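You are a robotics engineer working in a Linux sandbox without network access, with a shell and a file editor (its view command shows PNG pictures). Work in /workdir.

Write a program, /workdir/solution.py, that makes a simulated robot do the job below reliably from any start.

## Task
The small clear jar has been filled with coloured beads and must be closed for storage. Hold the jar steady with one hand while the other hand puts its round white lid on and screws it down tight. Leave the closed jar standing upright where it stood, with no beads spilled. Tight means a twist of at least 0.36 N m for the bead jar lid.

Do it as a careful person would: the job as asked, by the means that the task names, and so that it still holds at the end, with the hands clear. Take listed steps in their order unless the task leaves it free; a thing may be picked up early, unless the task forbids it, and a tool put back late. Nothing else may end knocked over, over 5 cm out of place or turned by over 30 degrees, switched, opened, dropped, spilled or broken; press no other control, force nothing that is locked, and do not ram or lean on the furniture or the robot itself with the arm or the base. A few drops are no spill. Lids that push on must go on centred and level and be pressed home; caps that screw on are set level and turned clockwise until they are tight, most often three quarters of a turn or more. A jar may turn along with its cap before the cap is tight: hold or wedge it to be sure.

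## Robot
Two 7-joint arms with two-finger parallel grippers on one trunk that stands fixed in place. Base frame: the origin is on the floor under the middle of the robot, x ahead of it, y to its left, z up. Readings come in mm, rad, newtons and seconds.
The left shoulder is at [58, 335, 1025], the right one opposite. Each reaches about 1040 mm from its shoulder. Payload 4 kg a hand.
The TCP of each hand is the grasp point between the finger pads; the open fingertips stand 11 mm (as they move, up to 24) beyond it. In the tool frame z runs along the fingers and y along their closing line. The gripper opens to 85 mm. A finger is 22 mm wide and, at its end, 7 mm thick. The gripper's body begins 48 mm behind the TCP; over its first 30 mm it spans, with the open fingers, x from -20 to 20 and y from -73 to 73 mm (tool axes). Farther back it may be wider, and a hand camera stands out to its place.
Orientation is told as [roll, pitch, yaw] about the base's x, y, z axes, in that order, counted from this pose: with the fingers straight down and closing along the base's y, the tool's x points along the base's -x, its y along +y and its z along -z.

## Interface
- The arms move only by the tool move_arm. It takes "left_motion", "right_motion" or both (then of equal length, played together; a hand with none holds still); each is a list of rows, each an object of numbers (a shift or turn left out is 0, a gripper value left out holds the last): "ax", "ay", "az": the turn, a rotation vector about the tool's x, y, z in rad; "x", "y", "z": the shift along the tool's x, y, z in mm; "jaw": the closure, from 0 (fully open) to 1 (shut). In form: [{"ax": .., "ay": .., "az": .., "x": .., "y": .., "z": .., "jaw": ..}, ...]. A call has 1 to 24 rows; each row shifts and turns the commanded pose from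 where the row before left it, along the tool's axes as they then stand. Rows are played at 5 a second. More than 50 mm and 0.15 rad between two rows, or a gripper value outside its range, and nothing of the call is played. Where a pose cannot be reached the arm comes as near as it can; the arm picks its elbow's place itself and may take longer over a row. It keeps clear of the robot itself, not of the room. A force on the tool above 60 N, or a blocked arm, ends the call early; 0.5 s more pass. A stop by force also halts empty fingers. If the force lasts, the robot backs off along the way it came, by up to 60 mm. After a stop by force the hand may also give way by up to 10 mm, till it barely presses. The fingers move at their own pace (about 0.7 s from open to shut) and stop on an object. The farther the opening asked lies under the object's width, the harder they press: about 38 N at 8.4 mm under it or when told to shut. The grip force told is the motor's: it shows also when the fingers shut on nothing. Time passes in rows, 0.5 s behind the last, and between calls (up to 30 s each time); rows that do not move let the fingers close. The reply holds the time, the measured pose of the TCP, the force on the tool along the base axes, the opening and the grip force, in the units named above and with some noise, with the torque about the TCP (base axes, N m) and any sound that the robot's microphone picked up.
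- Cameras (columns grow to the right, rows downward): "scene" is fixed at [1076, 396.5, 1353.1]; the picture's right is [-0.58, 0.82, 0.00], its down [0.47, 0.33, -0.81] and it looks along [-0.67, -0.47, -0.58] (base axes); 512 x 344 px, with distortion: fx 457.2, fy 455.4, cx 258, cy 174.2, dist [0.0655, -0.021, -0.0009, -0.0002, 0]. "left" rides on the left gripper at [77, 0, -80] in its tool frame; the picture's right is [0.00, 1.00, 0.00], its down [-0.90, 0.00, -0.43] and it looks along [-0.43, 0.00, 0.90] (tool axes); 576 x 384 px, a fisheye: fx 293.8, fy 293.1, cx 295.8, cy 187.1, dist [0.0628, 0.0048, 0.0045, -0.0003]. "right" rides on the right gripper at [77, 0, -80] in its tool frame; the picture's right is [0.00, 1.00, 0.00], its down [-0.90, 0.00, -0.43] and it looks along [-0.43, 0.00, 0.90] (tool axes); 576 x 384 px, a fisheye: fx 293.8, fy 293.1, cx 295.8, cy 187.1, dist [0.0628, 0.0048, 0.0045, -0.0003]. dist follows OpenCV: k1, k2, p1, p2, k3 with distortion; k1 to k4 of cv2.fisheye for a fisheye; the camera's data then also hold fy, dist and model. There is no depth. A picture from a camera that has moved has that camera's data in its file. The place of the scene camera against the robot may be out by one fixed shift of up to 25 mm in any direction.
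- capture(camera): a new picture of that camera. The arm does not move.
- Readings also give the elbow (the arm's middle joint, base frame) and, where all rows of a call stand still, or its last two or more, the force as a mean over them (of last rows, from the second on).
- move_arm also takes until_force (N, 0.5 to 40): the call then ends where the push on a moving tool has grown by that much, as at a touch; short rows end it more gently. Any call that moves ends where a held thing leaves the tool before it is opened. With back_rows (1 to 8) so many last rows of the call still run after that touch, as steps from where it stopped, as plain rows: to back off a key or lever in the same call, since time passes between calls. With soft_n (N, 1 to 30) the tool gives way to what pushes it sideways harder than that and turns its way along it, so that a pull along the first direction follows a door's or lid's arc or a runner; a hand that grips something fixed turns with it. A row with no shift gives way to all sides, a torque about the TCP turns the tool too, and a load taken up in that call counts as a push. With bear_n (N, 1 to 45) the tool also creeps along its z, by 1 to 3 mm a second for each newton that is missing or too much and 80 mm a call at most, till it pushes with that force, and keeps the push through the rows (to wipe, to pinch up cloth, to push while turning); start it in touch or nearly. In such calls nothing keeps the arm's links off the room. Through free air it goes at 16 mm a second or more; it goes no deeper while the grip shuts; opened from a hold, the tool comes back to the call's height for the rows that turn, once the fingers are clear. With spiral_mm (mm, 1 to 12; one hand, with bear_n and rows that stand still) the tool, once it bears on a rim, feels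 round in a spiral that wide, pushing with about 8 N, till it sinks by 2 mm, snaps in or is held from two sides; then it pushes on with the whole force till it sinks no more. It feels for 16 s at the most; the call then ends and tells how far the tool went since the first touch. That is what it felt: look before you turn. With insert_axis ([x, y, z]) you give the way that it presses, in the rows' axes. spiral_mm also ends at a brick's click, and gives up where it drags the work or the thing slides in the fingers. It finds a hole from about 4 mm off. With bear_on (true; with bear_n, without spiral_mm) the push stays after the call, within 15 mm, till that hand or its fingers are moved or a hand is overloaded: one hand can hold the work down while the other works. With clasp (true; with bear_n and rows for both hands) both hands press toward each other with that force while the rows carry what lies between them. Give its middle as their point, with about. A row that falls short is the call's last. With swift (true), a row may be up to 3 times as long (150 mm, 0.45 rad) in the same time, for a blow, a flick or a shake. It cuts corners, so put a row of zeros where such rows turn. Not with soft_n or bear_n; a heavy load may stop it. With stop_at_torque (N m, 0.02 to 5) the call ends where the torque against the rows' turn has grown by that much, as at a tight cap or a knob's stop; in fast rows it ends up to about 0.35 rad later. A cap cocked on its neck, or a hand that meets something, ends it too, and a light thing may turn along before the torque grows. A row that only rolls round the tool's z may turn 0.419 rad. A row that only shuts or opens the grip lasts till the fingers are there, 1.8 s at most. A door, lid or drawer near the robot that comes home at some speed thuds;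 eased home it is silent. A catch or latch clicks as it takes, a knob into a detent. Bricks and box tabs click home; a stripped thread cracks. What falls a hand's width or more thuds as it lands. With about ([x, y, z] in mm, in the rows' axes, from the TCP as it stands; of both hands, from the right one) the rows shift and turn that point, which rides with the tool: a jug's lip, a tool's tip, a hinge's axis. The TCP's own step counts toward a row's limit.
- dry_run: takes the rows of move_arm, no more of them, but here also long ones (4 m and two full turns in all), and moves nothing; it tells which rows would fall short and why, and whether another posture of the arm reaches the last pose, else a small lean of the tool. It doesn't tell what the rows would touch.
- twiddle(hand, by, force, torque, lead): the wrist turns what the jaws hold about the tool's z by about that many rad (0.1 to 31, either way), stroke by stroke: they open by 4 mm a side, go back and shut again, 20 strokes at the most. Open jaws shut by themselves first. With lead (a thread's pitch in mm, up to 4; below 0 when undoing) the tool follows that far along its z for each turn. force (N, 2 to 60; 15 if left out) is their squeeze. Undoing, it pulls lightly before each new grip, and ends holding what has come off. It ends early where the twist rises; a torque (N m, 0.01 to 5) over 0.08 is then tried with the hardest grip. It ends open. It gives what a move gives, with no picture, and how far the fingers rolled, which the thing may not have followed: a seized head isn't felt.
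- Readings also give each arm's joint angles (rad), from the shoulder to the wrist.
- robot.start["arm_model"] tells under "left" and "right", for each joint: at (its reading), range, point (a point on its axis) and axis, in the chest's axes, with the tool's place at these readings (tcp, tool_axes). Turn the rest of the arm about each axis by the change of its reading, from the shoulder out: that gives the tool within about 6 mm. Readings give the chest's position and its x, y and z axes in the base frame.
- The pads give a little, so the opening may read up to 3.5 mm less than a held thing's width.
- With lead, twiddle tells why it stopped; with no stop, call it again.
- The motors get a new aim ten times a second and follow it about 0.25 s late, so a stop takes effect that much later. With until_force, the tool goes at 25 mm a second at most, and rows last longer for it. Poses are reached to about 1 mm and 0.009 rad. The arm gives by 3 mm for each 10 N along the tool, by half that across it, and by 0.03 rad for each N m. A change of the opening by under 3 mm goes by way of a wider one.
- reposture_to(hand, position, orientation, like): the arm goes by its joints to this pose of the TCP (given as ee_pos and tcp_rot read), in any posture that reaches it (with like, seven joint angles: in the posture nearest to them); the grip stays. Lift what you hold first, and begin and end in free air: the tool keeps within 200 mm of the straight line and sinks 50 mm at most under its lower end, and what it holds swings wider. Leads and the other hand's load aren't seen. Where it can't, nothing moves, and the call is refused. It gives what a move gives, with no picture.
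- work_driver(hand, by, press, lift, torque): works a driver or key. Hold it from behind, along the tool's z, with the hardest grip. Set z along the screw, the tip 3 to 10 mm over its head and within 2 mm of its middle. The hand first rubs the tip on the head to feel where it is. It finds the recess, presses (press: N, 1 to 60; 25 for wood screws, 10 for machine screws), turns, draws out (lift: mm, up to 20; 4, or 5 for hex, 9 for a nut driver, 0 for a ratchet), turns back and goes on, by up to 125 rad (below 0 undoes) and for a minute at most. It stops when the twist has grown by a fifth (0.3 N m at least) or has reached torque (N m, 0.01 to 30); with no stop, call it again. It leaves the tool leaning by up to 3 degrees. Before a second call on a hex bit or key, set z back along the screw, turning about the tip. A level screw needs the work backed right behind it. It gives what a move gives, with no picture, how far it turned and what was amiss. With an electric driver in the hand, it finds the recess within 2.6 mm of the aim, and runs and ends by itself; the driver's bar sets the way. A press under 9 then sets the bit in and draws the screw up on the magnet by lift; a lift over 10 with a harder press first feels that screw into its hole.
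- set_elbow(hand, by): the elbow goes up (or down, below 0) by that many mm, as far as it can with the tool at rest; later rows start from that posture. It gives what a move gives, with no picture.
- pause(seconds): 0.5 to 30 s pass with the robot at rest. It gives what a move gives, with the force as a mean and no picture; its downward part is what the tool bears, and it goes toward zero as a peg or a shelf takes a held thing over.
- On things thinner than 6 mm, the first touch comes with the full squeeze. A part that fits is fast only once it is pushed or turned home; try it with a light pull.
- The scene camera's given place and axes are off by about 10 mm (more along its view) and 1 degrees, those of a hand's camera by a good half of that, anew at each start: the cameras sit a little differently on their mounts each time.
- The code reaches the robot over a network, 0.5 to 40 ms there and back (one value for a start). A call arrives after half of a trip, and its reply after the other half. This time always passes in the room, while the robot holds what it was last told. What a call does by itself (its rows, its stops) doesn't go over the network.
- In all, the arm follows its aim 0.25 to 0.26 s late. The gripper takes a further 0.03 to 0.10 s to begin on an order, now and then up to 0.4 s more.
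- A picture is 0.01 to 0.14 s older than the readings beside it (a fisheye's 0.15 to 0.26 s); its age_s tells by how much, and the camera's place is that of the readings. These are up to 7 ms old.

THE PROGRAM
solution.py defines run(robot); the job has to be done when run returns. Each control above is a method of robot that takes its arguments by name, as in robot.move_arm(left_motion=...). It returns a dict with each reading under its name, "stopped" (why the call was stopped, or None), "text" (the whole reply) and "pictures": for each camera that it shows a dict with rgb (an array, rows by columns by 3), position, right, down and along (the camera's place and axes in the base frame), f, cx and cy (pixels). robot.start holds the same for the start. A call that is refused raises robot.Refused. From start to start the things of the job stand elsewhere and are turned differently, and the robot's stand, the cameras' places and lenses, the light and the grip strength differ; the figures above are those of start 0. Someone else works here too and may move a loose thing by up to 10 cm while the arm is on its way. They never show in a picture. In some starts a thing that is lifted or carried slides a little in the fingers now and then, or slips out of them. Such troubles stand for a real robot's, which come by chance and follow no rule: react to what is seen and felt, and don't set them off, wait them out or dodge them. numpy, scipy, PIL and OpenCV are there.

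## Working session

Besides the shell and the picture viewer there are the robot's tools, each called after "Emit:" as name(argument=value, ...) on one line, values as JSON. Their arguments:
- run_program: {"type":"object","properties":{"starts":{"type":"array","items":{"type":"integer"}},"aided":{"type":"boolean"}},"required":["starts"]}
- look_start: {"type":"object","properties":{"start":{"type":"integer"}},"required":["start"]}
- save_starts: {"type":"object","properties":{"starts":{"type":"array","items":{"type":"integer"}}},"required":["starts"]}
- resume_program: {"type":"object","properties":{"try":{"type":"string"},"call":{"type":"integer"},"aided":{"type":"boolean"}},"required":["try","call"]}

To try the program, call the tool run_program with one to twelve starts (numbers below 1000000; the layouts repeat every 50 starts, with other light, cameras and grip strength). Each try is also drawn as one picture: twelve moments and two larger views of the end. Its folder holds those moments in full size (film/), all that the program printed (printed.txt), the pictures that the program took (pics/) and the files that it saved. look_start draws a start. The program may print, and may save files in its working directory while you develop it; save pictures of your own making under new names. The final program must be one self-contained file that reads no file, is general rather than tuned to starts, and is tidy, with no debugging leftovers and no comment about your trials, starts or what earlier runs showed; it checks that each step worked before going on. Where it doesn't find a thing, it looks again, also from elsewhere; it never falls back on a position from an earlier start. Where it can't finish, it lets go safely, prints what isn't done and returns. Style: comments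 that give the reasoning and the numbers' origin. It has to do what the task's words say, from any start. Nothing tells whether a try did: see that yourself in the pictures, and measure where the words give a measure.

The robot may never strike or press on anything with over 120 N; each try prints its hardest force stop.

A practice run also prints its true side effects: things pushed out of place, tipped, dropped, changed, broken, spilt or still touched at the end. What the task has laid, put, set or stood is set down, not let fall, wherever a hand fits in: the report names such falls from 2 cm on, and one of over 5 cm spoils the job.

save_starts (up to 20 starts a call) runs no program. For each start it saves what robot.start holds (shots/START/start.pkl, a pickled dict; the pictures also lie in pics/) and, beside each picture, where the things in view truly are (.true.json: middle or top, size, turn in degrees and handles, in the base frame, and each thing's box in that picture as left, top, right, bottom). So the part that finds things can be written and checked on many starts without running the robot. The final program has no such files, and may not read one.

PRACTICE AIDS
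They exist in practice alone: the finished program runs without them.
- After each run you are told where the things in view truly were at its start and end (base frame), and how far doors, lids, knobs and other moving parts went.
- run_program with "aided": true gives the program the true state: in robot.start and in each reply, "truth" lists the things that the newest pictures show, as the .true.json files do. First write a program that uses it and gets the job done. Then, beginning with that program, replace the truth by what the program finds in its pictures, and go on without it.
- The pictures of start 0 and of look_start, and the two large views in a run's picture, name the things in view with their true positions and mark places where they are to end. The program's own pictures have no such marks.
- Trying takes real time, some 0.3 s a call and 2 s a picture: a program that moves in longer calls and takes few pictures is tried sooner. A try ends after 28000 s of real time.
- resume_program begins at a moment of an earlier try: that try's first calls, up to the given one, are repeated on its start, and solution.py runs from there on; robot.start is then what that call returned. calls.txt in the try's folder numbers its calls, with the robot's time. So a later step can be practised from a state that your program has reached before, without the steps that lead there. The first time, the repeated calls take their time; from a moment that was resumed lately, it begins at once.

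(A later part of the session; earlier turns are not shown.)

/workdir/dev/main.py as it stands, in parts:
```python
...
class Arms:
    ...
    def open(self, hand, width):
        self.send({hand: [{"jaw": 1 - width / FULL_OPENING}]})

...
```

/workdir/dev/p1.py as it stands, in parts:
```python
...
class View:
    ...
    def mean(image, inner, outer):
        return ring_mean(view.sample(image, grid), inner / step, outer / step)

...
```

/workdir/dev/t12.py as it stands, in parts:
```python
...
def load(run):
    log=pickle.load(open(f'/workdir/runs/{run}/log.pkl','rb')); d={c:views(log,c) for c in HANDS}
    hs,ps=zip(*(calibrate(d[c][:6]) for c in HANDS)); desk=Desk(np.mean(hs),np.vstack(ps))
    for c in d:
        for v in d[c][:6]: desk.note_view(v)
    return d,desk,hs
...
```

View /workdir/runs/012_start7/film.png

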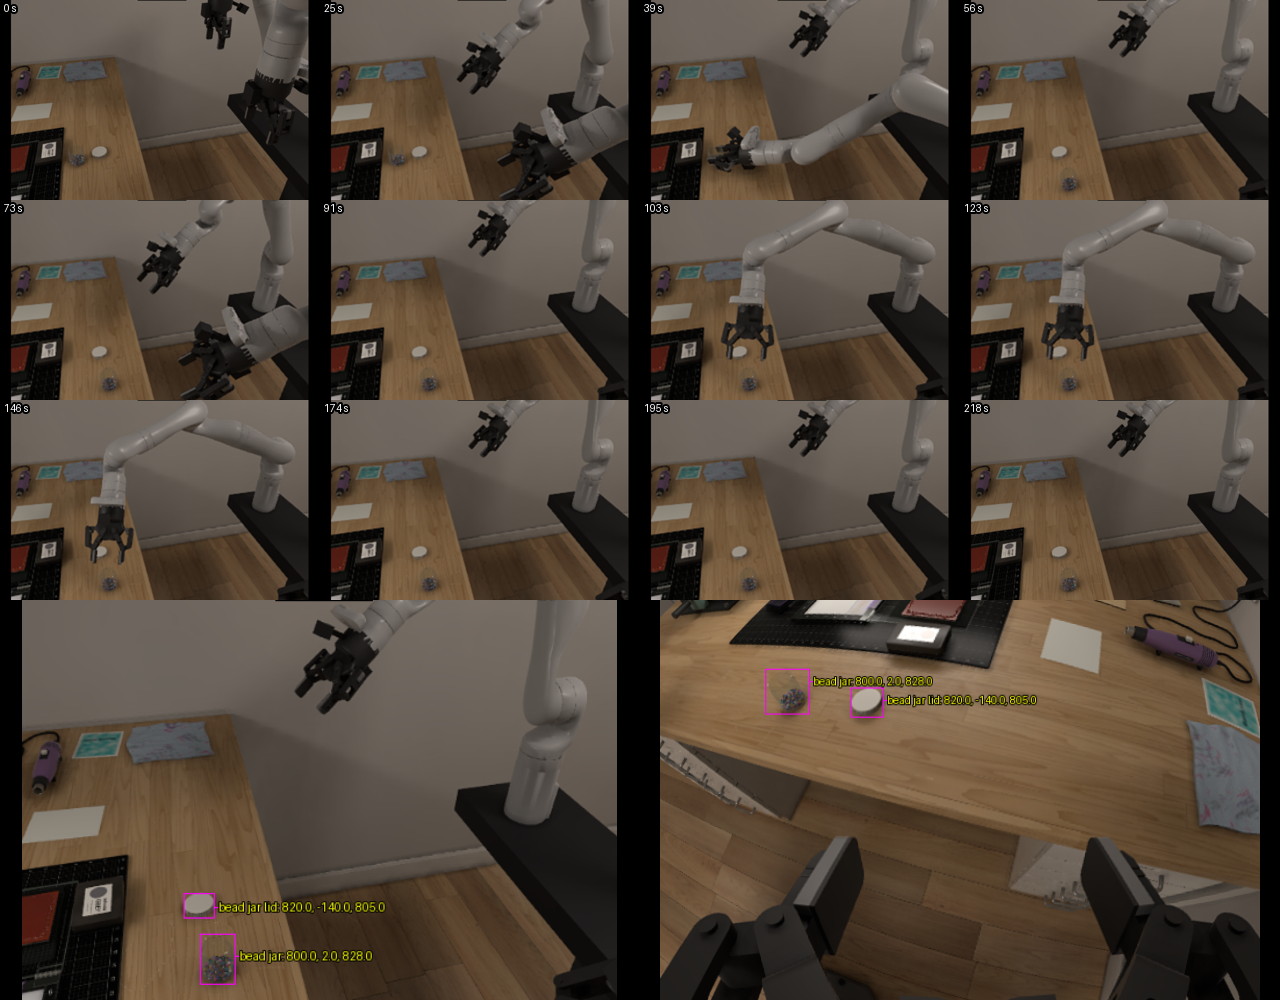

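```bash
cd /workdir; sed -n '44,55p;74p' runs/012_start7/trace.txt | cut -c1-420; python3 - <<'E'
import pickle,re,glob,numpy as np
s=pickle.load(open('shots/0/start.pkl','rb'))
for h in ('left','right'):
    m=s['arm_model'][h]; print({k:v for k,v in m.items() if k!='joints'})
    for j in m.get('joints',[]): print(j)
for r in sorted(glob.glob('runs/012_*')):
    L=open(r+'/trace.txt').read().split('\n')
    cal=[float(re.search(r'float64\(([\d.]+)',l).group(1)) for l in L if 'calibrate' in l]
    print(r,np.round(cal,1))
    seen=False
    for i,l in enumerate(L):
        if 'hold_jar' in l: seen=True; g=None
        if seen and g is None and ' r 2 p' in l and re.search(r'w 4[5-9]',l): g=float(re.search(r'p \[.*?, .*?, (.*?)\]',l).group(1)); print('  grip',g,l[l.index('F'):l.index('T')],end=' ')
        if 'see_lid_near' in l:
            tr=re.search(r'lid\[.*?, .*?, (.*?)\]',L[i-5]+L[i-6]); z=float(re.search(r'p \[.*?, .*?, (.*?)\]',L[i-7]).group(1))
            v=float(re.search(r'-> \(array\(\[.*?,.*?,(.*?)\]',l).group(1))
            print('| mech %.1f vis %.1f visL %.1f true %s'%(z-g+11,v-np.mean(cal),v-cal[0],float(tr.group(1))+5.5-800 if tr else None),end=' ')
        if 'TOUCH' in l and ' 11 p' in l: print('\n   setdown',l[:110])
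    print()
E
```

```text
   >> work_spot [array([ 896.42, -121.85,  800.37]), array([ 818.81, -140.36,  800.37])] -> [800.     0.   800.37] 0.0s
   >> carrying_plan [array([ 896.42, -121.85,  800.37]), array([800.  ,   0.  , 800.37])] -> ('left', np.float64(-30.0)) 0.0s
24 t 28.4 l 2 p [557.0, 379.7, 1061.4] F [-1.0, -0.7, -0.9] T [-0.02, -0.01, -0.02] w 70.5 0.1 el 1444.9  
25 t 32.6 l 17 p [887.8, -117.3, 915.7] F [0.3, -0.1, 0.3] T [0.02, 0.04, 0.01] w 70.5 0.0 el 1183.2  
26 shot left jar[892.0, -122.0, 828.0] y-24.0 t0 lid[820.0, -140.0, 805.0] y-90.0 t0
   >> see ['jar'] -> (np.float32(3.096798), array([ 892.69, -121.81,  800.37])) 0.1s
27 t 33.7 l 2 p [884.2, -116.7, 900.2] F [0.4, -0.4, -0.2] T [-0.01, -0.04, 0.01] w 70.5 0.1 el 1174.3  
28 t 37.2 l 15 p [885.7, -116.9, 835.1] F [0.0, -0.2, -0.7] T [0.02, 0.04, -0.01] w 70.5 0.0 el 1122.8  
29 t 38.6 l 2 p [885.7, -116.9, 835.4] F [0.6, -0.3, 0.4] T [-0.04, 0.0, -0.04] w 45.7 25.2 el 1122.8  
30 t 39.9 l 4 p [884.4, -117.5, 844.2] F [-0.9, -0.6, 0.3] T [0.01, 0.0, 0.02] w 45.3 25.1 el 1132.9  
31 t 42.9 l 12 p [792.9, 6.6, 844.0] F [-0.5, -0.8, 0.5] T [0.01, 0.02, -0.03] w 45.3 22.8 el 1204.2  
32 t 44.1 l 11 p [792.6, 6.5, 844.0] F [0.2, 0.1, 0.5] T [0.0, 0.0, 0.04] w 45.3 23.7 el 1200.8 stopped in row 3 (left hand): TOUCH 
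41 t 59.6 r 13 p [793.6, -9.1, 908.4] F [-0.2, -0.1, 0.0] T [-0.03, -0.01, 0.02] w 85.2 0.0 el 1191.6  ['right hand out of reach, approached as far as the arm can: row 12 (row 12: joint 1, 5 at its end (1 is at the shoulder); short by 6.0 mm and 0.017 rad)']
{'at': [-0.32812, 0.33301, -0.64577, 1.54479, 0.20385, 1.33221, 2.8023], 'range': [[-3.05433, 3.05433], [-2.19911, 2.19911], [-3.05433, 3.05433], [0.03491, 2.53073], [-3.05433, 3.05433], [-2.04204, 2.04204], [-3.05433, 3.05433]], 'point': [[60.0, 330.0, -128.4], [58.3, 335.1, 0.0], [121.3, 363.3, 198.8], [184.6, 379.5, 398.9], [373.8, 306.0, 350.9], [470.8, 271.6, 325.8], [470.7, 271.4, 158.4]], 'axis': [[0.0, 0.0, -1.0], [-0.3222, 0.9467, 0.0], [0.3094, 0.1053, 0.9451], [0.281, 0.9393, -0.1967], [0.9162, -0.3236, -0.2365], [0.333, 0.9429, 0.0001], [0.0, 0.0001, -1.0]], 'slides': [False, False, False, False, False, False, False], 'tcp': [470.7, 271.5, 16.3], 'tool_axes': [[-1.0, 0.0002, 0.0], [0.0002, 1.0, 0.0001], [0.0, 0.0001, -1.0]]}
{'at': [0.01553, 0.37036, -0.67911, 1.45526, 0.23283, 1.39731, 2.4398], 'range': [[-3.05433, 3.05433], [-2.19911, 2.19911], [-3.05433, 3.05433], [0.03491, 2.53073], [-3.05433, 3.05433], [-2.04204, 2.04204], [-3.05433, 3.05433]], 'point': [[60.0, -330.0, -128.4], [60.1, -335.4, 0.0], [136.3, -340.6, 196.1], [208.6, -334.5, 393.7], [361.7, -197.1, 359.2], [441.3, -129.6, 341.0], [441.2, -129.4, 173.5]], 'axis': [[0.0, 0.0, 1.0], [-0.0155, 0.9999, 0.0], [-0.3619, -0.0056, -0.9322], [-0.5976, 0.7689, 0.2273], [-0.7525, -0.6357, 0.1723], [-0.6453, 0.7639, 0.0001], [-0.0001, -0.0003, 1.0]], 'slides': [False, False, False, False, False, False, False], 'tcp': [441.2, -129.4, 31.5], 'tool_axes': [[-1.0, 0.0003, -0.0001], [0.0003, 1.0, 0.0003], [0.0001, 0.0003, -1.0]]}
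runs/012_start1 [801.6 800.6]

   setdown 32 t 43.5 l 11 p [791.1, 100.9, 837.7] F [0.7, 0.0, 0.5] T [-0.01, -0.04, -0.01] w 45.6 26.4 el 1208.7 stopped
  grip 825.5 F [-0.2, 0.0, 0.7]  | mech 77.7 vis 73.5 visL 73.0 true 77.5 | mech 67.2 vis 63.0 visL 62.5 true 67.5 
   setdown 151 t 213.2 l 11 p [894.3, 152.1, 836.8] F [0.6, 0.5, 0.6] T [-0.04, 0.01, 0.02] w 46.2 26.1 el 1184.2 stopped

runs/012_start2 [800.4 800.3]

   setdown 32 t 44.1 l 11 p [771.4, 161.8, 834.2] F [0.1, 0.2, 0.8] T [0.0, 0.02, -0.01] w 45.9 40.8 el 1207.2 stopped in
  grip 823.7 F [0.6, 0.1, -0.2]  | mech 77.0 vis 73.3 visL 73.2 true 77.5 | mech 66.9 vis 63.0 visL 62.9 true 66.5 
   setdown 146 t 203.9 l 11 p [921.6, 251.0, 834.6] F [-0.2, -0.1, 0.9] T [-0.05, -0.01, -0.01] w 45.7 42.0 el 1165.3 sto

runs/012_start3 [800.8 800.2]
  grip 826.3 F [0.5, 0.7, 3.3]  | mech 76.3 vis 73.2 visL 72.9 true 76.5 | mech 66.8 vis 64.0 visL 63.8 true 66.5 
runs/012_start4 [799.9 799.8]

   setdown 32 t 44.5 r 11 p [792.3, 95.8, 835.2] F [-1.3, -0.2, 0.8] T [-0.04, 0.0, -0.01] w 45.8 26.0 el 1169.0 stopped 
  grip 825.3 F [-0.4, 0.5, 0.3]  | mech 76.5 vis 74.3 visL 74.3 true 76.5 | mech 67.4 vis 66.3 visL 66.2 true 67.5 | mech 62.4 vis 61.4 visL 61.4 true 62.5 
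   setdown 149 t 210.3 r 11 p [862.2, 124.8, 834.0] F [0.1, 0.7, 0.2] T [0.02, -0.02, 0.03] w 46.6 26.4 el 1148.1 stopped

runs/012_start5 [799.1 800.1]
  grip 825.0 F [-1.0, -0.6, -0.1]  | mech 76.5 vis 76.2 visL 76.7 true 76.5 | mech 67.3 vis 66.3 visL 66.8 true 67.5 | mech 67.5 vis 66.1 visL 66.6 true 67.5 | mech 62.8 vis 61.3 visL 61.8 true 62.5 
runs/012_start6 [799.6 800.6]

   setdown 32 t 43.4 l 11 p [791.1, 62.7, 834.7] F [-0.2, 0.5, 0.4] T [0.02, -0.03, 0.01] w 46.4 41.5 el 1197.9 stopped i
  grip 823.9 F [-0.3, -0.8, 0.3]  | mech 76.0 vis 76.0 visL 76.5 true 76.5 | mech 64.4 vis 63.5 visL 64.0 true 64.5 
   setdown 151 t 207.8 l 11 p [898.4, 61.4, 837.3] F [0.2, 0.9, 2.2] T [-0.01, 0.0, -0.02] w 46.6 41.1 el 1162.7 stopped 

runs/012_start7 [800.5 800.2]

   setdown 32 t 44.1 l 11 p [792.6, 6.5, 844.0] F [0.2, 0.1, 0.5] T [0.0, 0.0, 0.04] w 45.3 23.7 el 1200.8 stopped in row

runs/012_start8 [799.1 800.2]

   setdown 35 t 49.2 l 11 p [770.4, 161.5, 834.7] F [0.0, -0.3, 1.4] T [0.05, 0.01, -0.02] w 46.2 25.9 el 1221.5 stopped 
  grip 824.0 F [0.7, 0.3, -0.2]  | mech 77.6 vis 74.9 visL 75.4 true 77.5 | mech 62.1 vis 59.3 visL 59.8 true 62.5 
   setdown 147 t 214.8 l 11 p [921.4, 256.5, 835.5] F [-0.3, -0.1, 1.1] T [0.0, 0.01, 0.03] w 45.8 25.6 el 1171.9 stopped
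```

```bash
cd /workdir && cat dev/main.py
```

```text
"""Close the bead jar: the left hand holds it while the right hand sets its lid on and screws it tight.

1. Both hand cameras are calibrated on the desk's wood grain, and the jar and the lid are found.
2. If the two hands cannot work round the jar where it stands, it is first brought to a better spot.
3. The left hand holds the jar; the right hand fetches the lid, seats it and screws it down in strokes.
4. A jar that was moved is put back, and the hands withdraw.

Every step is checked. After a setback the hands let go, look again and carry on from what they see.
Lengths are in mm, angles in degrees, forces in N and twists in N m, all in the base frame.
"""
import itertools

import cv2
import numpy as np
from scipy.optimize import least_squares
from scipy.spatial.transform import Rotation

UP = np.array([0.0, 0.0, 1.0])
HANDS = ("left", "right")

# The things, by their measured sizes.
LID_R, LID_H = 24.5, 11.0
JAR_R, JAR_H = 24.0, 56.0
BEADS_R, BEADS_Z = 22.0, 10.0  # the layer of beads, the only part of the clear jar that shows well
TOP_ON_RIM = JAR_H + LID_H     # height of the lid's top while it lies on the rim,
TOP_SEATED = TOP_ON_RIM - 4.5  # once it has dropped over the neck,
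TOP_TIGHT = TOP_SEATED - 3.0   # and after the three quarters of a turn that close it
LEAD = 4.0                     # sinking per full turn: those 3 mm in 270 degrees
TWIST_NEEDED = 0.36            # the task's measure of tight
TWIST_AIM = 0.56               # half as much again, far beyond the sensors' noise of 0.03

# The robot.
SHOULDERS = {"left": np.array([58.0, 335.0, 1025.0]), "right": np.array([58.0, -335.0, 1025.0])}
WRIST = 309.5       # from the wrist's centre to the TCP
REACH = 715.0       # from the shoulder to the wrist's centre: 735 stretched, less a margin
FULL_OPENING = 85.0
FINGER_CORNER = np.array([-11.0, 0.0, 21.3])  # lowest point of a leaning finger when 49 mm open
HAND_BOXES = np.array([                # least and greatest x, y, z in the tool's frame
    [[-11, -43, -20], [11, 43, 22]],   # fingers, 70 mm open
    [[-20, -73, -110], [20, 73, -20]],  # linkage
    [[37, -20, -100], [97, 20, -60]],  # camera
    [[-47, -47, -310], [75, 47, -110]],  # body and wrist
], float)

# The grips. The work is too far off for a hand that points straight down, so both lean outward.
JAR_TILT = 72.0      # the flattest that keeps the wrist 20 mm over the desk
LID_TILT = 45.0      # puts the hand's camera straight over the lid
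HOLD_HEIGHT = 23.0   # low on the jar, clear of the other hand's fingers
CARRY_HEIGHT = 32.0  # under a screwed-on lid, with the fingertips over one that lies on the desk
APART = 108.0        # least angle between the hands' headings that leaves 25 mm between them
STROKE = 40.0
HOVER = 80.0         # over a grip, the fingers then clear the closed jar by 20 mm

# The first guess of the desk's height, and the part of its plane that the hands can reach.
DESK_GUESS = 800.0
AREA = (540.0, 1100.0, -460.0, 460.0)
MAP_STEP = 2.0
CLUTTER_H = 30.0  # taken as the height of whatever is not bare desk; the things nearby are lower

# Poses of the right hand as (position, heading, tilt, roll); the left hand mirrors them.
UNFOLD = ((520, -300, 1080), 100, 0, 0)  # halfway round from the start, where the cameras face the robot
REST = ((560, -380, 1060), 15, 50, 0)
LOOKOUTS = (((640, -200, 1020), 15, 50, 0), ((730, -170, 940), 60, 45, 0), ((760, -200, 930), 15, 25, 0),
            ((740, -220, 940), -25, 45, 0), ((730, -200, 930), 15, 65, 25), ((740, -200, 950), 25, 50, -25))


class Setback(Exception):
    """A step did not work out; the message says what was seen or felt."""


# ---------------------------------------------------------------- geometry

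def ramp(x, zero, one):
    """0 at x = zero, 1 at x = one, level beyond both."""
    return np.clip((x - zero) / (one - zero), 0.0, 1.0)


def flat(vector):
    """Length of a vector's level part."""
    return np.hypot(vector[..., 0], vector[..., 1])


def lean(normal):
    """Angle of a unit vector from the vertical."""
    return np.degrees(np.arcsin(min(flat(normal), 1.0)))


def orient(heading, tilt, roll=0.0):
    """Tool axes (as columns) for fingers that lean by tilt from straight down, with the camera above."""
    return Rotation.from_euler("ZYZ", [heading, 180.0 - tilt, 180.0 + roll], degrees=True).as_matrix()


def mirrored(hand, pose):
    """A pose of the tables above, for either hand."""
    (x, y, z), heading, tilt, roll = pose
    side = 1 if hand == "right" else -1
    return np.array([x, side * y, z], float), orient(side * heading, tilt, side * roll)


def raised(pose, height):
    return pose[0] + UP * height, pose[1]


def between(start, end, share):
    """The pose that lies that share of the way from start to end."""
    turn = Rotation.from_matrix(start[1].T @ end[1]).as_rotvec()
    return start[0] + share * (end[0] - start[0]), start[1] @ Rotation.from_rotvec(share * turn).as_matrix()


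def jar_grip(foot, heading, height):
    """Pose with the jar between the pads, its axis 10 mm beyond the TCP so that the palm is clear."""
    axes = orient(heading, JAR_TILT)
    return foot + UP * height - 10.0 * axes[:, 2], axes


def lid_grip(top, heading, tilt=LID_TILT):
    """Pose with the fingers' corners at the lid's middle, 2 mm over its lower edge: off the desk or jar."""
    axes = orient(heading, tilt)
    return top - UP * (LID_H - 2.0) - axes @ FINGER_CORNER, axes


def plane_grid(area, z, step):
    """Points of a level grid over area = (x0, x1, y0, y1); rows run along x."""
    x, y = np.meshgrid(np.arange(area[0], area[1], step), np.arange(area[2], area[3], step), indexing="ij")
    return np.stack([x, y, np.full(x.shape, z)], -1)


def ring_mean(image, inner, outer):
    """Mean of the image over a ring (radii in cells) round every cell."""
    k = np.arange(-int(outer), int(outer) + 1)
    radius = np.hypot(k[:, None], k[None])
    kernel = ((radius >= inner) & (radius <= outer)).astype(np.float32)
    return cv2.filter2D(image.astype(np.float32), -1, kernel / kernel.sum(), borderType=cv2.BORDER_CONSTANT)


# ---------------------------------------------------------------- seeing

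class Mount:
    """Place and axes of a hand's camera in the tool's frame."""

    def __init__(self, picture, pose):
        tcp, axes = pose
        camera = np.array([picture["right"], picture["down"], picture["along"]]).T
        self.place = axes.T @ (np.array(picture["position"]) - tcp)
        self.axes = Rotation.from_matrix(axes.T @ camera).as_matrix()


class View:
    """A picture of a hand's camera, with maps (0 to 1) of what each pixel may show."""

    def __init__(self, picture, pose, mount):
        (self.tcp, self.tool), self.mount = pose, mount
        self.focal = np.array([picture["f"], picture["fy"]])
        self.middle = np.array([picture["cx"], picture["cy"]])
        self.lens = np.r_[np.array(picture["dist"])[::-1], 1.0]
        self.rgb = np.asarray(picture["rgb"], np.float32)
        # Logarithms of colours against the desk's own are free of exposure and colour cast, and their
        # differences are free of shade. Wood has cool = 0 and anything grey or white about 0.4; tint is
        # 0 for all of those, so that only the beads' greens and pinks stand out in it.
        colour = np.log(cv2.GaussianBlur(self.rgb, (0, 0), 0.7) + 8)
        red, green, blue = np.moveaxis(colour - self.desk_colour(colour), -1, 0)
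        cool = blue - red
        tint = green - (red + blue) / 2 + 0.09 * cool
        lit = ramp(green, -1.4, -1.0)  # the colour of darker pixels is mostly noise
        self.bare = ramp(abs(cool), 0.25, 0.15) * ramp(abs(tint), 0.1, 0.06) * lit
        self.white = ramp(cool, 0.15, 0.3) * ramp(abs(tint), 0.08, 0.04) * ramp(green, -0.45, -0.15)
        self.green, self.pink = ramp(tint, 0.02, 0.07) * lit, ramp(-tint, 0.03, 0.09) * lit
        self.lid_cues = np.dstack([np.exp(blue), 2 * cool])  # one or both drop across the lid's edge

    @property
    def eye(self):
        return self.tcp + self.tool @ self.mount.place

    @property
    def axes(self):
        return self.tool @ self.mount.axes

    def sample(self, image, points, outside=0.0):
        """Values of one of this view's maps at a 2D array of points, by OpenCV's fisheye model."""
        ray = (points - self.eye) @ self.axes
        radius = np.maximum(flat(ray), 1e-9)
        angle = np.arctan2(radius, ray[..., 2])
        scale = angle * np.polyval(self.lens, angle ** 2) / radius
        pixel = (ray[..., :2] * scale[..., None] * self.focal + self.middle).astype(np.float32)
        return cv2.remap(image, pixel, None, cv2.INTER_LINEAR, borderValue=(outside,) * 3)

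    def desk_colour(self, colour):
        """The commonest colour of the work area that is not near black."""
        seen = self.sample(colour, plane_grid(AREA, DESK_GUESS, 4.0), np.nan).reshape(-1, 3)
        seen = seen[seen[:, 1] > 3.9]
        key = np.c_[(seen[:, 0] - seen[:, 2]) / 0.06, seen[:, 1] / 0.1]
        counts, *edges = np.histogram2d(*key.T, bins=(np.arange(-10, 35), np.arange(35, 58)))
        peak = np.unravel_index(cv2.GaussianBlur(counts, (0, 0), 1.0).argmax(), counts.shape)
        mode = np.array([edges[0][peak[0]], edges[1][peak[1]]]) + 0.5
        return np.median(seen[np.linalg.norm(key - mode, axis=1) < 2.5], axis=0)


def grain_features(view):
    """SIFT features of the bare desk, from the view redrawn as seen from above at 1 mm a cell."""
    grid = plane_grid(AREA, DESK_GUESS, 1.0)
    grey = view.sample(np.log(view.rgb.mean(2) + 20), grid, 4.5)
    detail = cv2.GaussianBlur(grey, (0, 0), 0.8) - cv2.GaussianBlur(grey, (0, 0), 8)
    detail /= np.sqrt(cv2.GaussianBlur(detail ** 2, (0, 0), 12)) + 0.005
    image = np.clip(128 + 45 * detail, 0, 255).astype(np.uint8)
    usable = cv2.GaussianBlur(view.sample(view.bare, grid), (0, 0), 4) > 0.9
    usable &= np.linalg.norm(grid - view.eye, axis=2) < 2 * (view.eye[2] - DESK_GUESS)  # not too slanted
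    sift = cv2.SIFT_create(2500, edgeThreshold=15)
    found = sorted({(*k.pt, k.size, k.octave) for k in sift.detect(image, usable.astype(np.uint8))})
    # All redrawings lie the same way round, so the features need no direction of their own.
    keys, looks = sift.compute(image, [cv2.KeyPoint(u, v, size, 0, 0, octave) for u, v, size, octave in found])
    return grid[0, 0] + np.array([[k.pt[1], k.pt[0], 0.0] for k in keys]).reshape(-1, 3), looks


def match_grain(views):
    """Features that two views share: the views' indices, and the rays in the camera's own axes."""
    features = [grain_features(view) for view in views]
    pairs, rays = [], []
    for pair in itertools.combinations(range(len(views)), 2):
        (p, p_looks), (q, q_looks) = (features[i] for i in pair)
        if min(len(p), len(q)) < 2:
            continue
        near = (flat(p[:, None] - q[None]) < 45).astype(np.uint8)  # what a misplaced camera can explain
        for best in cv2.BFMatcher().knnMatch(p_looks, q_looks, 2, mask=near):
            if len(best) == 2 and best[0].distance < 0.7 * best[1].distance:
                ends = p[best[0].queryIdx], q[best[0].trainIdx]
                pairs.append(pair)
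                rays.append([(end - views[i].eye) @ views[i].axes for i, end in zip(pair, ends)])
    return np.array(pairs), np.array(rays)


def calibrate(views):
    """Correct one camera's mount until its views agree; return the desk's height and points on it.

    The mount as given is off by some 6 mm, while the lid has to meet the neck within 1.5 mm.
    """
    mount = views[0].mount
    pairs, rays = match_grain(views)
    if len(pairs) < 100:
        raise Setback("the desk shows too little grain to calibrate a camera on")
    tcps, tools = np.array([v.tcp for v in views])[pairs], np.array([v.tool for v in views])[pairs]

    def unpack(x):
        return mount.place + x[:3], mount.axes @ Rotation.from_rotvec(x[3:6] / 100).as_matrix(), DESK_GUESS + x[6]

    def hits(x):
        place, axes, desk = unpack(x)
        eyes, ways = tcps + tools @ place, np.einsum("npij,npj->npi", tools, rays @ axes.T)
        return (eyes + ways * (desk - eyes[..., 2:]) / ways[..., 2:])[..., :2]

    def misfit(x):
        return np.diff(hits(x), axis=1)[:, 0] @ weights

    # Features are placed better across the grain than along it, so the weights follow their scatter.
    x, weights, keep = np.zeros(7), np.eye(2) / 3, np.ones(len(pairs), bool)
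    for _ in range(5):
        x = least_squares(lambda x: np.r_[misfit(x)[keep].ravel(), x / 10], x, loss="cauchy").x
        keep = flat(misfit(x)) < 3
        weights = weights @ np.linalg.cholesky(np.linalg.inv(np.cov(misfit(x)[keep].T)))
    points = hits(x)[keep].mean(1)
    mount.place, mount.axes, desk = unpack(x)
    return desk, points


def spot_beads(view, desk):
    """Best match for a disc of green and pink specks: (sureness, 1 at the threshold; the jar's foot)."""
    step = 1.5
    grid = plane_grid(AREA, desk + BEADS_Z, step)
    green, pink = view.sample(view.green, grid), view.sample(view.pink, grid)
    greens, pinks = ring_mean(green, 0, BEADS_R / step), ring_mean(pink, 0, BEADS_R / step)
    score = greens + pinks - ring_mean(green + pink, (BEADS_R + 3) / step, (BEADS_R + 12) / step)
    score *= ramp(np.minimum(greens, pinks), 0.0, 0.04)
    score *= ramp(ring_mean(view.sample(view.bare, grid), 30 / step, 42 / step), 0.05, 0.25)
    best = np.unravel_index(score.argmax(), score.shape)
    return score[best] / 0.2, grid[best] - UP * BEADS_Z  # beads score 0.3 to 0.7, other things under 0.1


def spot_lid(view, desk, top):
    """Best match for a white disc whose top is that high: (sureness, 1 at the threshold; foot)."""
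    step = 1.5
    grid = plane_grid(AREA, desk + top - LID_H / 2, step)
    white = view.sample(view.white, grid)
    score = ring_mean(white, 0, (LID_R - 1) / step) - 1.5 * ring_mean(white, (LID_R + 4) / step, (LID_R + 12) / step)
    score *= ramp(ring_mean(view.sample(view.bare, grid), 30 / step, 42 / step), 0.05, 0.25)
    best = np.unravel_index(score.argmax(), score.shape)
    return score[best] / 0.7, np.r_[grid[best][:2], desk]  # the lid scores 0.85 to 1, labels up to 0.55


def fit_beads(view, foot):
    """Refine the jar's foot by fitting a disc to its beads."""
    grid = plane_grid((foot[0] - 36, foot[0] + 36, foot[1] - 36, foot[1] + 36), foot[2] + BEADS_Z, 0.4)
    beads = cv2.GaussianBlur(view.sample(view.green + view.pink, grid), (0, 0), 1.0)
    # Closing by 5 mm fills in the single beads that are neither green nor pink.
    beads = cv2.morphologyEx(beads, cv2.MORPH_CLOSE, cv2.getStructuringElement(cv2.MORPH_ELLIPSE, (13, 13)))

    def misfit(x):
        return (ramp(flat(grid[..., :2] - x[:2]), x[2] + 1.5, x[2] - 1.5) - beads).ravel()

    return np.r_[least_squares(misfit, [foot[0], foot[1], BEADS_R]).x[:2], foot[2]]


def fit_lid(views, top, normal=UP, free=False, reaches=(7.0, 4.0, 2.0, 1.2)):
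    """Fit the edge of the lid's top, searching ever closer round it.
< truncated lines 304-517 >
... stopped:
                raise Setback(f"a move was stopped: {stopped}")
            # Each move lands with about 1 mm of fresh scatter, which it would be wrong to correct.
            short = [hand for hand, goal in goals.items() if np.linalg.norm(self.pose(hand)[0] - goal[0]) > 4]
            if not short:
                return
            self.aim.update({hand: self.pose(hand) for hand in short})
        raise Setback(f"the {short[0]} hand does not reach its pose")

    def lower(self, hand, depth, force, step):
        """Move straight down by at most depth, until a touch of that force; returns whether it stopped."""
        (x, y, z), axes = self.aim[hand]
        stopped = self.send({hand: self.rows_to(hand, (np.array([x, y, z - depth]), axes), step)}, until_force=force)
        if stopped and "as much as was asked" in stopped:  # then the commanded pose stays on its line
            self.aim[hand] = np.array([x, y, self.pose(hand)[0][2]]), axes
        return bool(stopped)

    def open(self, hand, width):
        self.send({hand: [{"jaw": 1 - width / FULL_OPENING}]})

    def shut(self, hand):
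        self.send({hand: [{"jaw": 1.0}]})
        return self.holds(hand)

    def look(self, hand):
        picture = self.robot.capture(camera=hand)["pictures"][hand]
        if hand not in self.mounts:
            self.mounts[hand] = Mount(picture, self.pose(hand))
        return View(picture, self.pose(hand), self.mounts[hand])

    def both_to(self, pose):
        self.go(**{hand: mirrored(hand, pose) for hand in HANDS})


# ---------------------------------------------------------------- the job

class Job:
    def __init__(self, robot):
        self.arms = Arms(robot)
        self.desk = None
        self.home = None       # where the jar stood, if it has been carried off
        self.lid_place = None  # the grip that the lid was fetched with, while it is in the hand
        self.capped = False    # the lid is on the jar
        self.tight = False

    # ---- finding the things

    def survey(self):
        """Calibrate both cameras from the lookouts and map the desk."""
        self.arms.both_to(UNFOLD)
        views = {hand: [] for hand in HANDS}
        for pose in LOOKOUTS:
            self.arms.both_to(pose)
            for hand in HANDS:
                views[hand].append(self.arms.look(hand))
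        heights, points = zip(*(calibrate(views[hand]) for hand in HANDS))
        self.desk = Desk(np.mean(heights), np.vstack(points))
        for view in views["left"] + views["right"]:
            self.desk.note_view(view)

    def lid_top(self):
        """Height of the lid's top over the desk, as far as the job has come."""
        return TOP_TIGHT if self.tight else TOP_SEATED if self.capped else LID_H

    def see(self, view, thing):
        """(Sureness, foot) of the "jar" or the "lid" in a view. A capped jar is known by its lid."""
        if thing == "jar" and not self.capped:
            sure, foot = spot_beads(view, self.desk.height)
            return sure, fit_beads(view, foot) if sure >= 1 else foot
        sure, foot = spot_lid(view, self.desk.height, self.lid_top())
        if sure >= 1:
            foot[:2] = fit_lid([view], foot + UP * self.lid_top())[0][:2]
        return sure, foot

    def find(self, *things):
        """Look from one lookout after another until all these things are seen; returns their feet."""
        best = {thing: (0.0, None) for thing in things}
        for pose in LOOKOUTS:
            self.arms.both_to(pose)
            for hand in HANDS:
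                view = self.arms.look(hand)
                self.desk.note_view(view)
                for thing in things:
                    best[thing] = max(best[thing], self.see(view, thing), key=lambda seen: seen[0])
            missing = [thing for thing in things if best[thing][0] < 1]
            if not missing:
                break
        self.arms.both_to(REST)
        if missing:
            raise Setback("the " + " and the ".join(missing) + " cannot be seen on the desk")
        for _, foot in best.values():
            self.desk.note_thing(foot)
        return [foot for _, foot in best.values()]

    def see_again(self, hand, thing, foot, within):
        """A thing's foot from close by; someone may have moved it since the last look."""
        sure, now = self.see(self.arms.look(hand), thing)
        if sure < 1 or flat(now - foot) > within:
            raise Setback(f"the {thing} is no longer where it was seen")
        return now

    # ---- gripping and carrying

    def take(self, hand, thing, foot, grip_at, opening):
        """Come down round a thing and grip it. Returns its foot as last seen."""
        arms = self.arms
        arms.open(hand, opening)
        arms.go(**{hand: raised(grip_at(foot), HOVER)})
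        foot = self.see_again(hand, thing, foot, 15.0)
        arms.go(**{hand: raised(grip_at(foot), HOVER - 15)})
        if arms.lower(hand, HOVER - 15, 6.0, 5.0):
            raise Setback(f"the {hand} hand met something on its way down to the {thing}")
        if not arms.shut(hand):
            raise Setback(f"the {hand} hand has no hold on the {thing}")
        return foot

    def release(self, hand):
        """Open the hand, take it straight up clear of the jar and back to its rest."""
        arms = self.arms
        arms.open(hand, 66.0)
        rise = self.desk.height + 115 - arms.pose(hand)[0][2]
        if rise > 0:
            arms.go(step=20.0, **{hand: raised(arms.aim[hand], rise)})
        arms.go(**{hand: mirrored(hand, REST)})
        arms.open(hand, FULL_OPENING)

    def carry(self, source, target):
        """Carry the jar just over the desk, gently for the beads' sake, and set it down by touch."""
        plan = self.desk.carrying_plan(source, target)
        if plan is None:
            raise Setback("neither hand can carry the jar there")
        (hand, heading), arms = plan, self.arms
        source = self.take(hand, "jar", source, lambda foot: jar_grip(foot, heading, CARRY_HEIGHT), 70.0)
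        if self.home is None:
            self.home = source
        there = jar_grip(target, heading, CARRY_HEIGHT)
        arms.go(step=4.0, **{hand: raised(arms.aim[hand], 8)})
        arms.go(step=15.0, **{hand: raised(there, 8)})
        if not (arms.lower(hand, 14.0, 3.0, 1.5) and arms.holds(hand)):
            raise Setback("the jar was not felt to land")
        self.release(hand)

    def hold_jar(self, jar, hold, start):
        """Hold the jar with the left hand; returns its foot as the right arm will meet it.

        The arms' readings differ by a millimetre or two. So the right camera measures the jar from
        the attitude in which it will measure the lid, and its own errors cancel.
        """
        arms = self.arms
        arms.go(right=raised(lid_grip(jar + UP * TOP_SEATED, start), 30))
        by_right = self.see_again("right", "jar", jar, 15.0)
        arms.go(right=mirrored("right", REST))
        by_left = self.take("left", "jar", by_right, lambda foot: jar_grip(foot, hold, HOLD_HEIGHT), 70.0)
        if flat(by_left - by_right) > 5:
            raise Setback("the jar has moved between two looks")
        tcp, axes = arms.pose("left")
        return by_right + axes[:, 1] * (axes[:, 1] @ (tcp - by_left))  # the fingers draw it to their middle

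    # ---- the lid

    def see_lid_near(self, top, normal):
        """Middle and normal of the lid's top over the jar, or None if it is not there.

        The left camera sees it from the side, which tells its height and lean; the right camera sees
        it from above, which tells its place.
        """
        side, above = self.arms.look("left"), self.arms.look("right")
        guesses = [fit_lid([side, above], top + shift, normal, free=True) for shift in (0 * UP, -6 * UP)]
        top, normal, _ = max(guesses, key=lambda guess: guess[2])
        top, normal, side_share = fit_lid([side], top, normal, free=True, reaches=(2.5, 1.5, 1.2))
        top, normal, above_share = fit_lid([above], top, normal)
        return (top, normal) if min(side_share, above_share) > 0.55 else None

    def fetch_lid(self, lid, jar, pick, tilt, start):
        """Bring the lid 10 mm over the jar's rim; returns where its top should then be."""
        arms = self.arms
        lid = self.take("right", "lid", lid, lambda foot: lid_grip(foot + UP * LID_H, pick, tilt), 62.0)
        self.lid_place = arms.aim["right"]
        top = jar + UP * (TOP_ON_RIM + 10)
        arms.go(step=15.0, right=raised(self.lid_place, JAR_H + 10))
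        arms.go(step=25.0, right=lid_grip(top, start, tilt))
        return top

    def seat_lid(self, jar, top):
        """Lower the lid, level, until it drops over the neck; returns its top.

        It drops only within 1.5 mm of the axis, and pressing it about would tip the jar in the
        holding fingers. So it is touched down lightly, each time where the axis most likely is.
        """
        arms, normal = self.arms, UP
        places = plane_grid((-8, 8.1, -8, 8.1), 0.0, 0.5) + jar
        belief = (1 + (flat(places - jar) / 2.5) ** 2) ** -2.5
        for tries in range(30):
            seen = self.see_lid_near(top, normal)
            if seen is None or not arms.holds("right"):
                raise Setback("the lid is no longer between the fingers")
            top, normal = seen
            if top[2] - jar[2] < (TOP_ON_RIM + TOP_SEATED) / 2 and lean(normal) < 3.5:
                self.lid_place, self.capped = None, True
                return top
            tcp, axes = arms.pose("right")
            if tries:
                belief *= 1 - 0.9 * ramp(flat(places - top), 1.8, 0.8)
                arms.go(step=4.0, right=raised(arms.aim["right"], 5))
            place = places[np.unravel_index(ring_mean(belief, 0, 2.5).argmax(), belief.shape)]
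            # The lid may have shifted in the fingers; a lean under 2.5 degrees is within the fit's error.
            level = Rotation.from_rotvec(np.cross(normal, UP) * (lean(normal) > 2.5)).as_matrix()
            offset, normal = axes.T @ (top - tcp), level @ normal
            axes = level @ arms.aim["right"][1]
            over = place + UP * (TOP_ON_RIM + 4) - axes @ offset, axes
            arms.go(step=4.0, right=over)
            if not arms.lower("right", 16.0, 3.0, 1.0):
                raise Setback("the lid did not meet the jar")
            tcp, axes = arms.pose("right")
            top = tcp + axes @ offset
        raise Setback("the lid does not drop over the neck")

    def screw_lid(self, top, start):
        """Turn the lid clockwise in strokes about the jar's axis until the twist says that it is tight."""
        arms, turned, seated = self.arms, 0.0, top[2]
        for _ in range(14):  # twice the turn that it should take
            arms.open("right", 59.0)
            top = np.r_[top[:2], seated - min(LEAD * turned / 360, TOP_SEATED - TOP_TIGHT)]
            arms.go(step=5.0, right=lid_grip(top, start))
            if not (arms.shut("right") and arms.holds("left")):
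                raise Setback("a hand has lost its hold during the screwing")
            angle, twist, slipped = 0.0, 0.0, 0.0
            while angle < STROKE:
                # At its seat the twist grows by 0.045 a degree, so no step can overshoot by much.
                step = min(np.clip((TWIST_AIM - twist) / 0.05, 2.0, 8.0), STROKE - angle)
                angle, turned = angle + step, turned + step
                # Yield to side loads and keep 4 N on the thread, at half the arms' give of 0.3 mm/N.
                top = top + np.clip(0.15 * (arms.force("right") - 4 * UP), -1, 1) - UP * LEAD * step / 360
                arms.push("right", lid_grip(top, start - angle))
                before, twist = twist, (arms.twist("right", top) - arms.twist("left", top)) / 2
                # Weak fingers slide before the aim is reached; that will do if it is well over the need.
                slipped = slipped + step if min(before, twist) > TWIST_NEEDED + 0.07 else 0.0
                if twist >= TWIST_AIM or slipped > 12:
                    return turned, twist
        raise Setback("the lid turns without getting tight")

    # ---- the whole

    def close_jar(self):
        for _ in range(4):
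            jar, lid = (*self.find("jar"), None) if self.capped else self.find("jar", "lid")
            plan = self.desk.screwing_plan(jar, lid)
            if plan:
                break
            self.carry(jar, self.desk.work_spot(jar, lid))
        else:
            raise Setback("the jar does not stay where both hands can work on it")
        hold, start, pick, tilt = plan
        jar = self.hold_jar(jar, hold, start)
        if self.capped:
            top = jar + UP * TOP_SEATED
            self.arms.go(right=raised(lid_grip(top, start), 30))
        else:
            top = self.seat_lid(jar, self.fetch_lid(lid, jar, pick, tilt, start))
        turned, twist = self.screw_lid(top, start)
        self.tight = True
        print(f"The lid is tight: {twist:.2f} N m after {turned:.0f} degrees.")
        self.release("right")
        self.release("left")

    def put_jar_back(self):
        """See that the closed jar stands where it stood, and carry it there if it does not."""
        for _ in range(4):
            jar, = self.find("jar")
            if self.home is None or flat(jar - self.home) < 6:
                return
            self.carry(jar, self.home)
        raise Setback("the jar does not stay in its place")

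    def let_go(self):
        """Set down whatever is lifted, open the hands and withdraw them."""
        arms = self.arms
        if self.lid_place is not None and arms.holds("right"):
            height = max(arms.aim["right"][0][2] - self.lid_place[0][2], JAR_H + 10)
            arms.go(step=15.0, right=raised(arms.aim["right"], self.lid_place[0][2] + height - arms.aim["right"][0][2]))
            arms.go(step=25.0, right=raised(self.lid_place, height))
            arms.lower("right", height + 3, 3.0, 4.0)
        self.lid_place = None
        for hand in reversed(HANDS):
            if arms.holds(hand) and not self.capped or self.tight and arms.holds(hand):
                arms.lower(hand, 12.0, 3.0, 1.5)
            self.release(hand)


def run(robot):
    job = Job(robot)
    for _ in range(8):
        try:
            if job.desk is None:
                job.survey()
            if not job.tight:
                job.close_jar()
            job.put_jar_back()
            print("Done: the closed jar stands in its place.")
            return
        except (Setback, robot.Refused) as setback:
            print("Setback:", setback)
            try:
                if job.desk is not None:
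                    job.let_go()
            except (Setback, robot.Refused) as second:
                print("While letting go:", second)
    print("Not done:", "the jar is not back in its place." if job.tight else "the lid is not screwed on tight.")
```

```bash
cd /workdir && cat dev/dbg.py dev/build.sh; ls; ls runs | tail -20
```

```text
# ======== development wrapper
import pickle as _pk, time as _tm
np.set_printoptions(precision=2,suppress=True,linewidth=220)
_run=run
class _Spy:
    def __init__(s,r): s.r=r; s.start=r.start; s.Refused=r.Refused; s.n=0; s.log=[]; s.last=r.start; s.f=open('trace.txt','w'); s.notes=[]
    def truth(s,r):
        return ' '.join('%s%s y%s t%s'%(t['name'][5:].replace('jar lid','lid'),t['centre'],t.get('yaw'),t.get('tilt')) for t in r.get('truth',[]) if 'bead jar' in t['name'])
    def say(s,*a): print(*a,file=s.f,flush=True)
    def move_arm(s,**k):
        r=s.r.move_arm(**k); s.n+=1; s.last=r
        for h in HANDS:
            if h+'_motion' in k: s.say(s.n,'t',r['time_s'],h[0],len(k[h+'_motion']),'p',r[h+'_ee_pos'],'F',r[h+'_ft_force'],'T',r[h+'_wrist_torque'],'w',r[h+'_width'],r[h+'_finger_force'],'el',r[h+'_elbow'][2],(r['stopped'] or '').replace('the force on the tool changed by as much as was asked','TOUCH')[:150].split('; the commanded')[0],[l for l in r['text'].split('\n') if not l.startswith(('time_s','left_','right_','chest','stopped','left joints','right joints'))] or '')
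        return r
    def capture(s,**k):
        r=s.r.capture(**k); s.n+=1; c=k['camera']
        s.log.append(dict(n=s.n,cam=c,pic=r['pictures'][c],read={a:b for a,b in r.items() if a!='pictures'},last={a:b for a,b in s.last.items() if a!='pictures'},tag=''))
        s.say(s.n,'shot',c,s.truth(r)); return r
def _wrap(owner,name,spy,show=True):
    f=getattr(owner,name) if not isinstance(owner,dict) else owner[name]
    def g(*a,**k):
        t=_tm.process_time()
        out=f(*a,**k); o=out
        if name=='calibrate': o=(out[0],len(out[1]),a[0][0].mount.place)
        spy.say('   >>',name,[x for x in a if isinstance(x,(str,float,np.ndarray))],'->',o,'%.1fs'%(_tm.process_time()-t)); return out
    if isinstance(owner,dict): owner[name]=g
    else: setattr(owner,name,g)
def run(robot):
    spy=_Spy(robot)
    for n in ('calibrate',): _wrap(globals(),n,spy)
    for n in ('see','find','hold_jar','see_lid_near','seat_lid','screw_lid','carry','let_go'): _wrap(Job,n,spy)
    for n in ('work_spot','carrying_plan'): _wrap(Desk,n,spy)
    f=fit_lid
    def fl(*a,**k):
        o=f(*a,**k); spy.say('      fit',len(a[0]),o[0],np.degrees(o[1][:2]),round(o[2],2)); return o
    globals()['fit_lid']=fl
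    tw=Arms.twist
    def t2(s,h,a):
        o=tw(s,h,a)
        if h=='left': spy.say('      twist %.2f %.2f'%(tw(s,'right',a),o),a,s.force('left'),s.pose('left')[0])
        return o
    Arms.twist=t2
    import builtins
    def pr(*a,**k):
        builtins.print(*a,**k)
        if 'file' not in k: builtins.print('##',*a,file=spy.f,flush=True)
    globals()['print']=pr
    try: _run(spy)
    finally:
        _pk.dump(spy.log,open('log.pkl','wb')); print('calls',spy.n,'t',spy.last['time_s'])
#!/bin/sh
cd /workdir/dev
if [ "$1" = dbg ]; then cat main.py dbg.py > ../solution.py; else cp main.py ../solution.py; fi
python3 -m py_compile ../solution.py
__pycache__
dev
lst.py
pics
runs
shots
solution.py
start0
007_start0
008_start0
009_start0
010_start0
010_start1
010_start10
010_start2
010_start20
010_start21
010_start27
010_start3
011_start0
012_start1
012_start2
012_start3
012_start4
012_start5
012_start6
012_start7
012_start8
```

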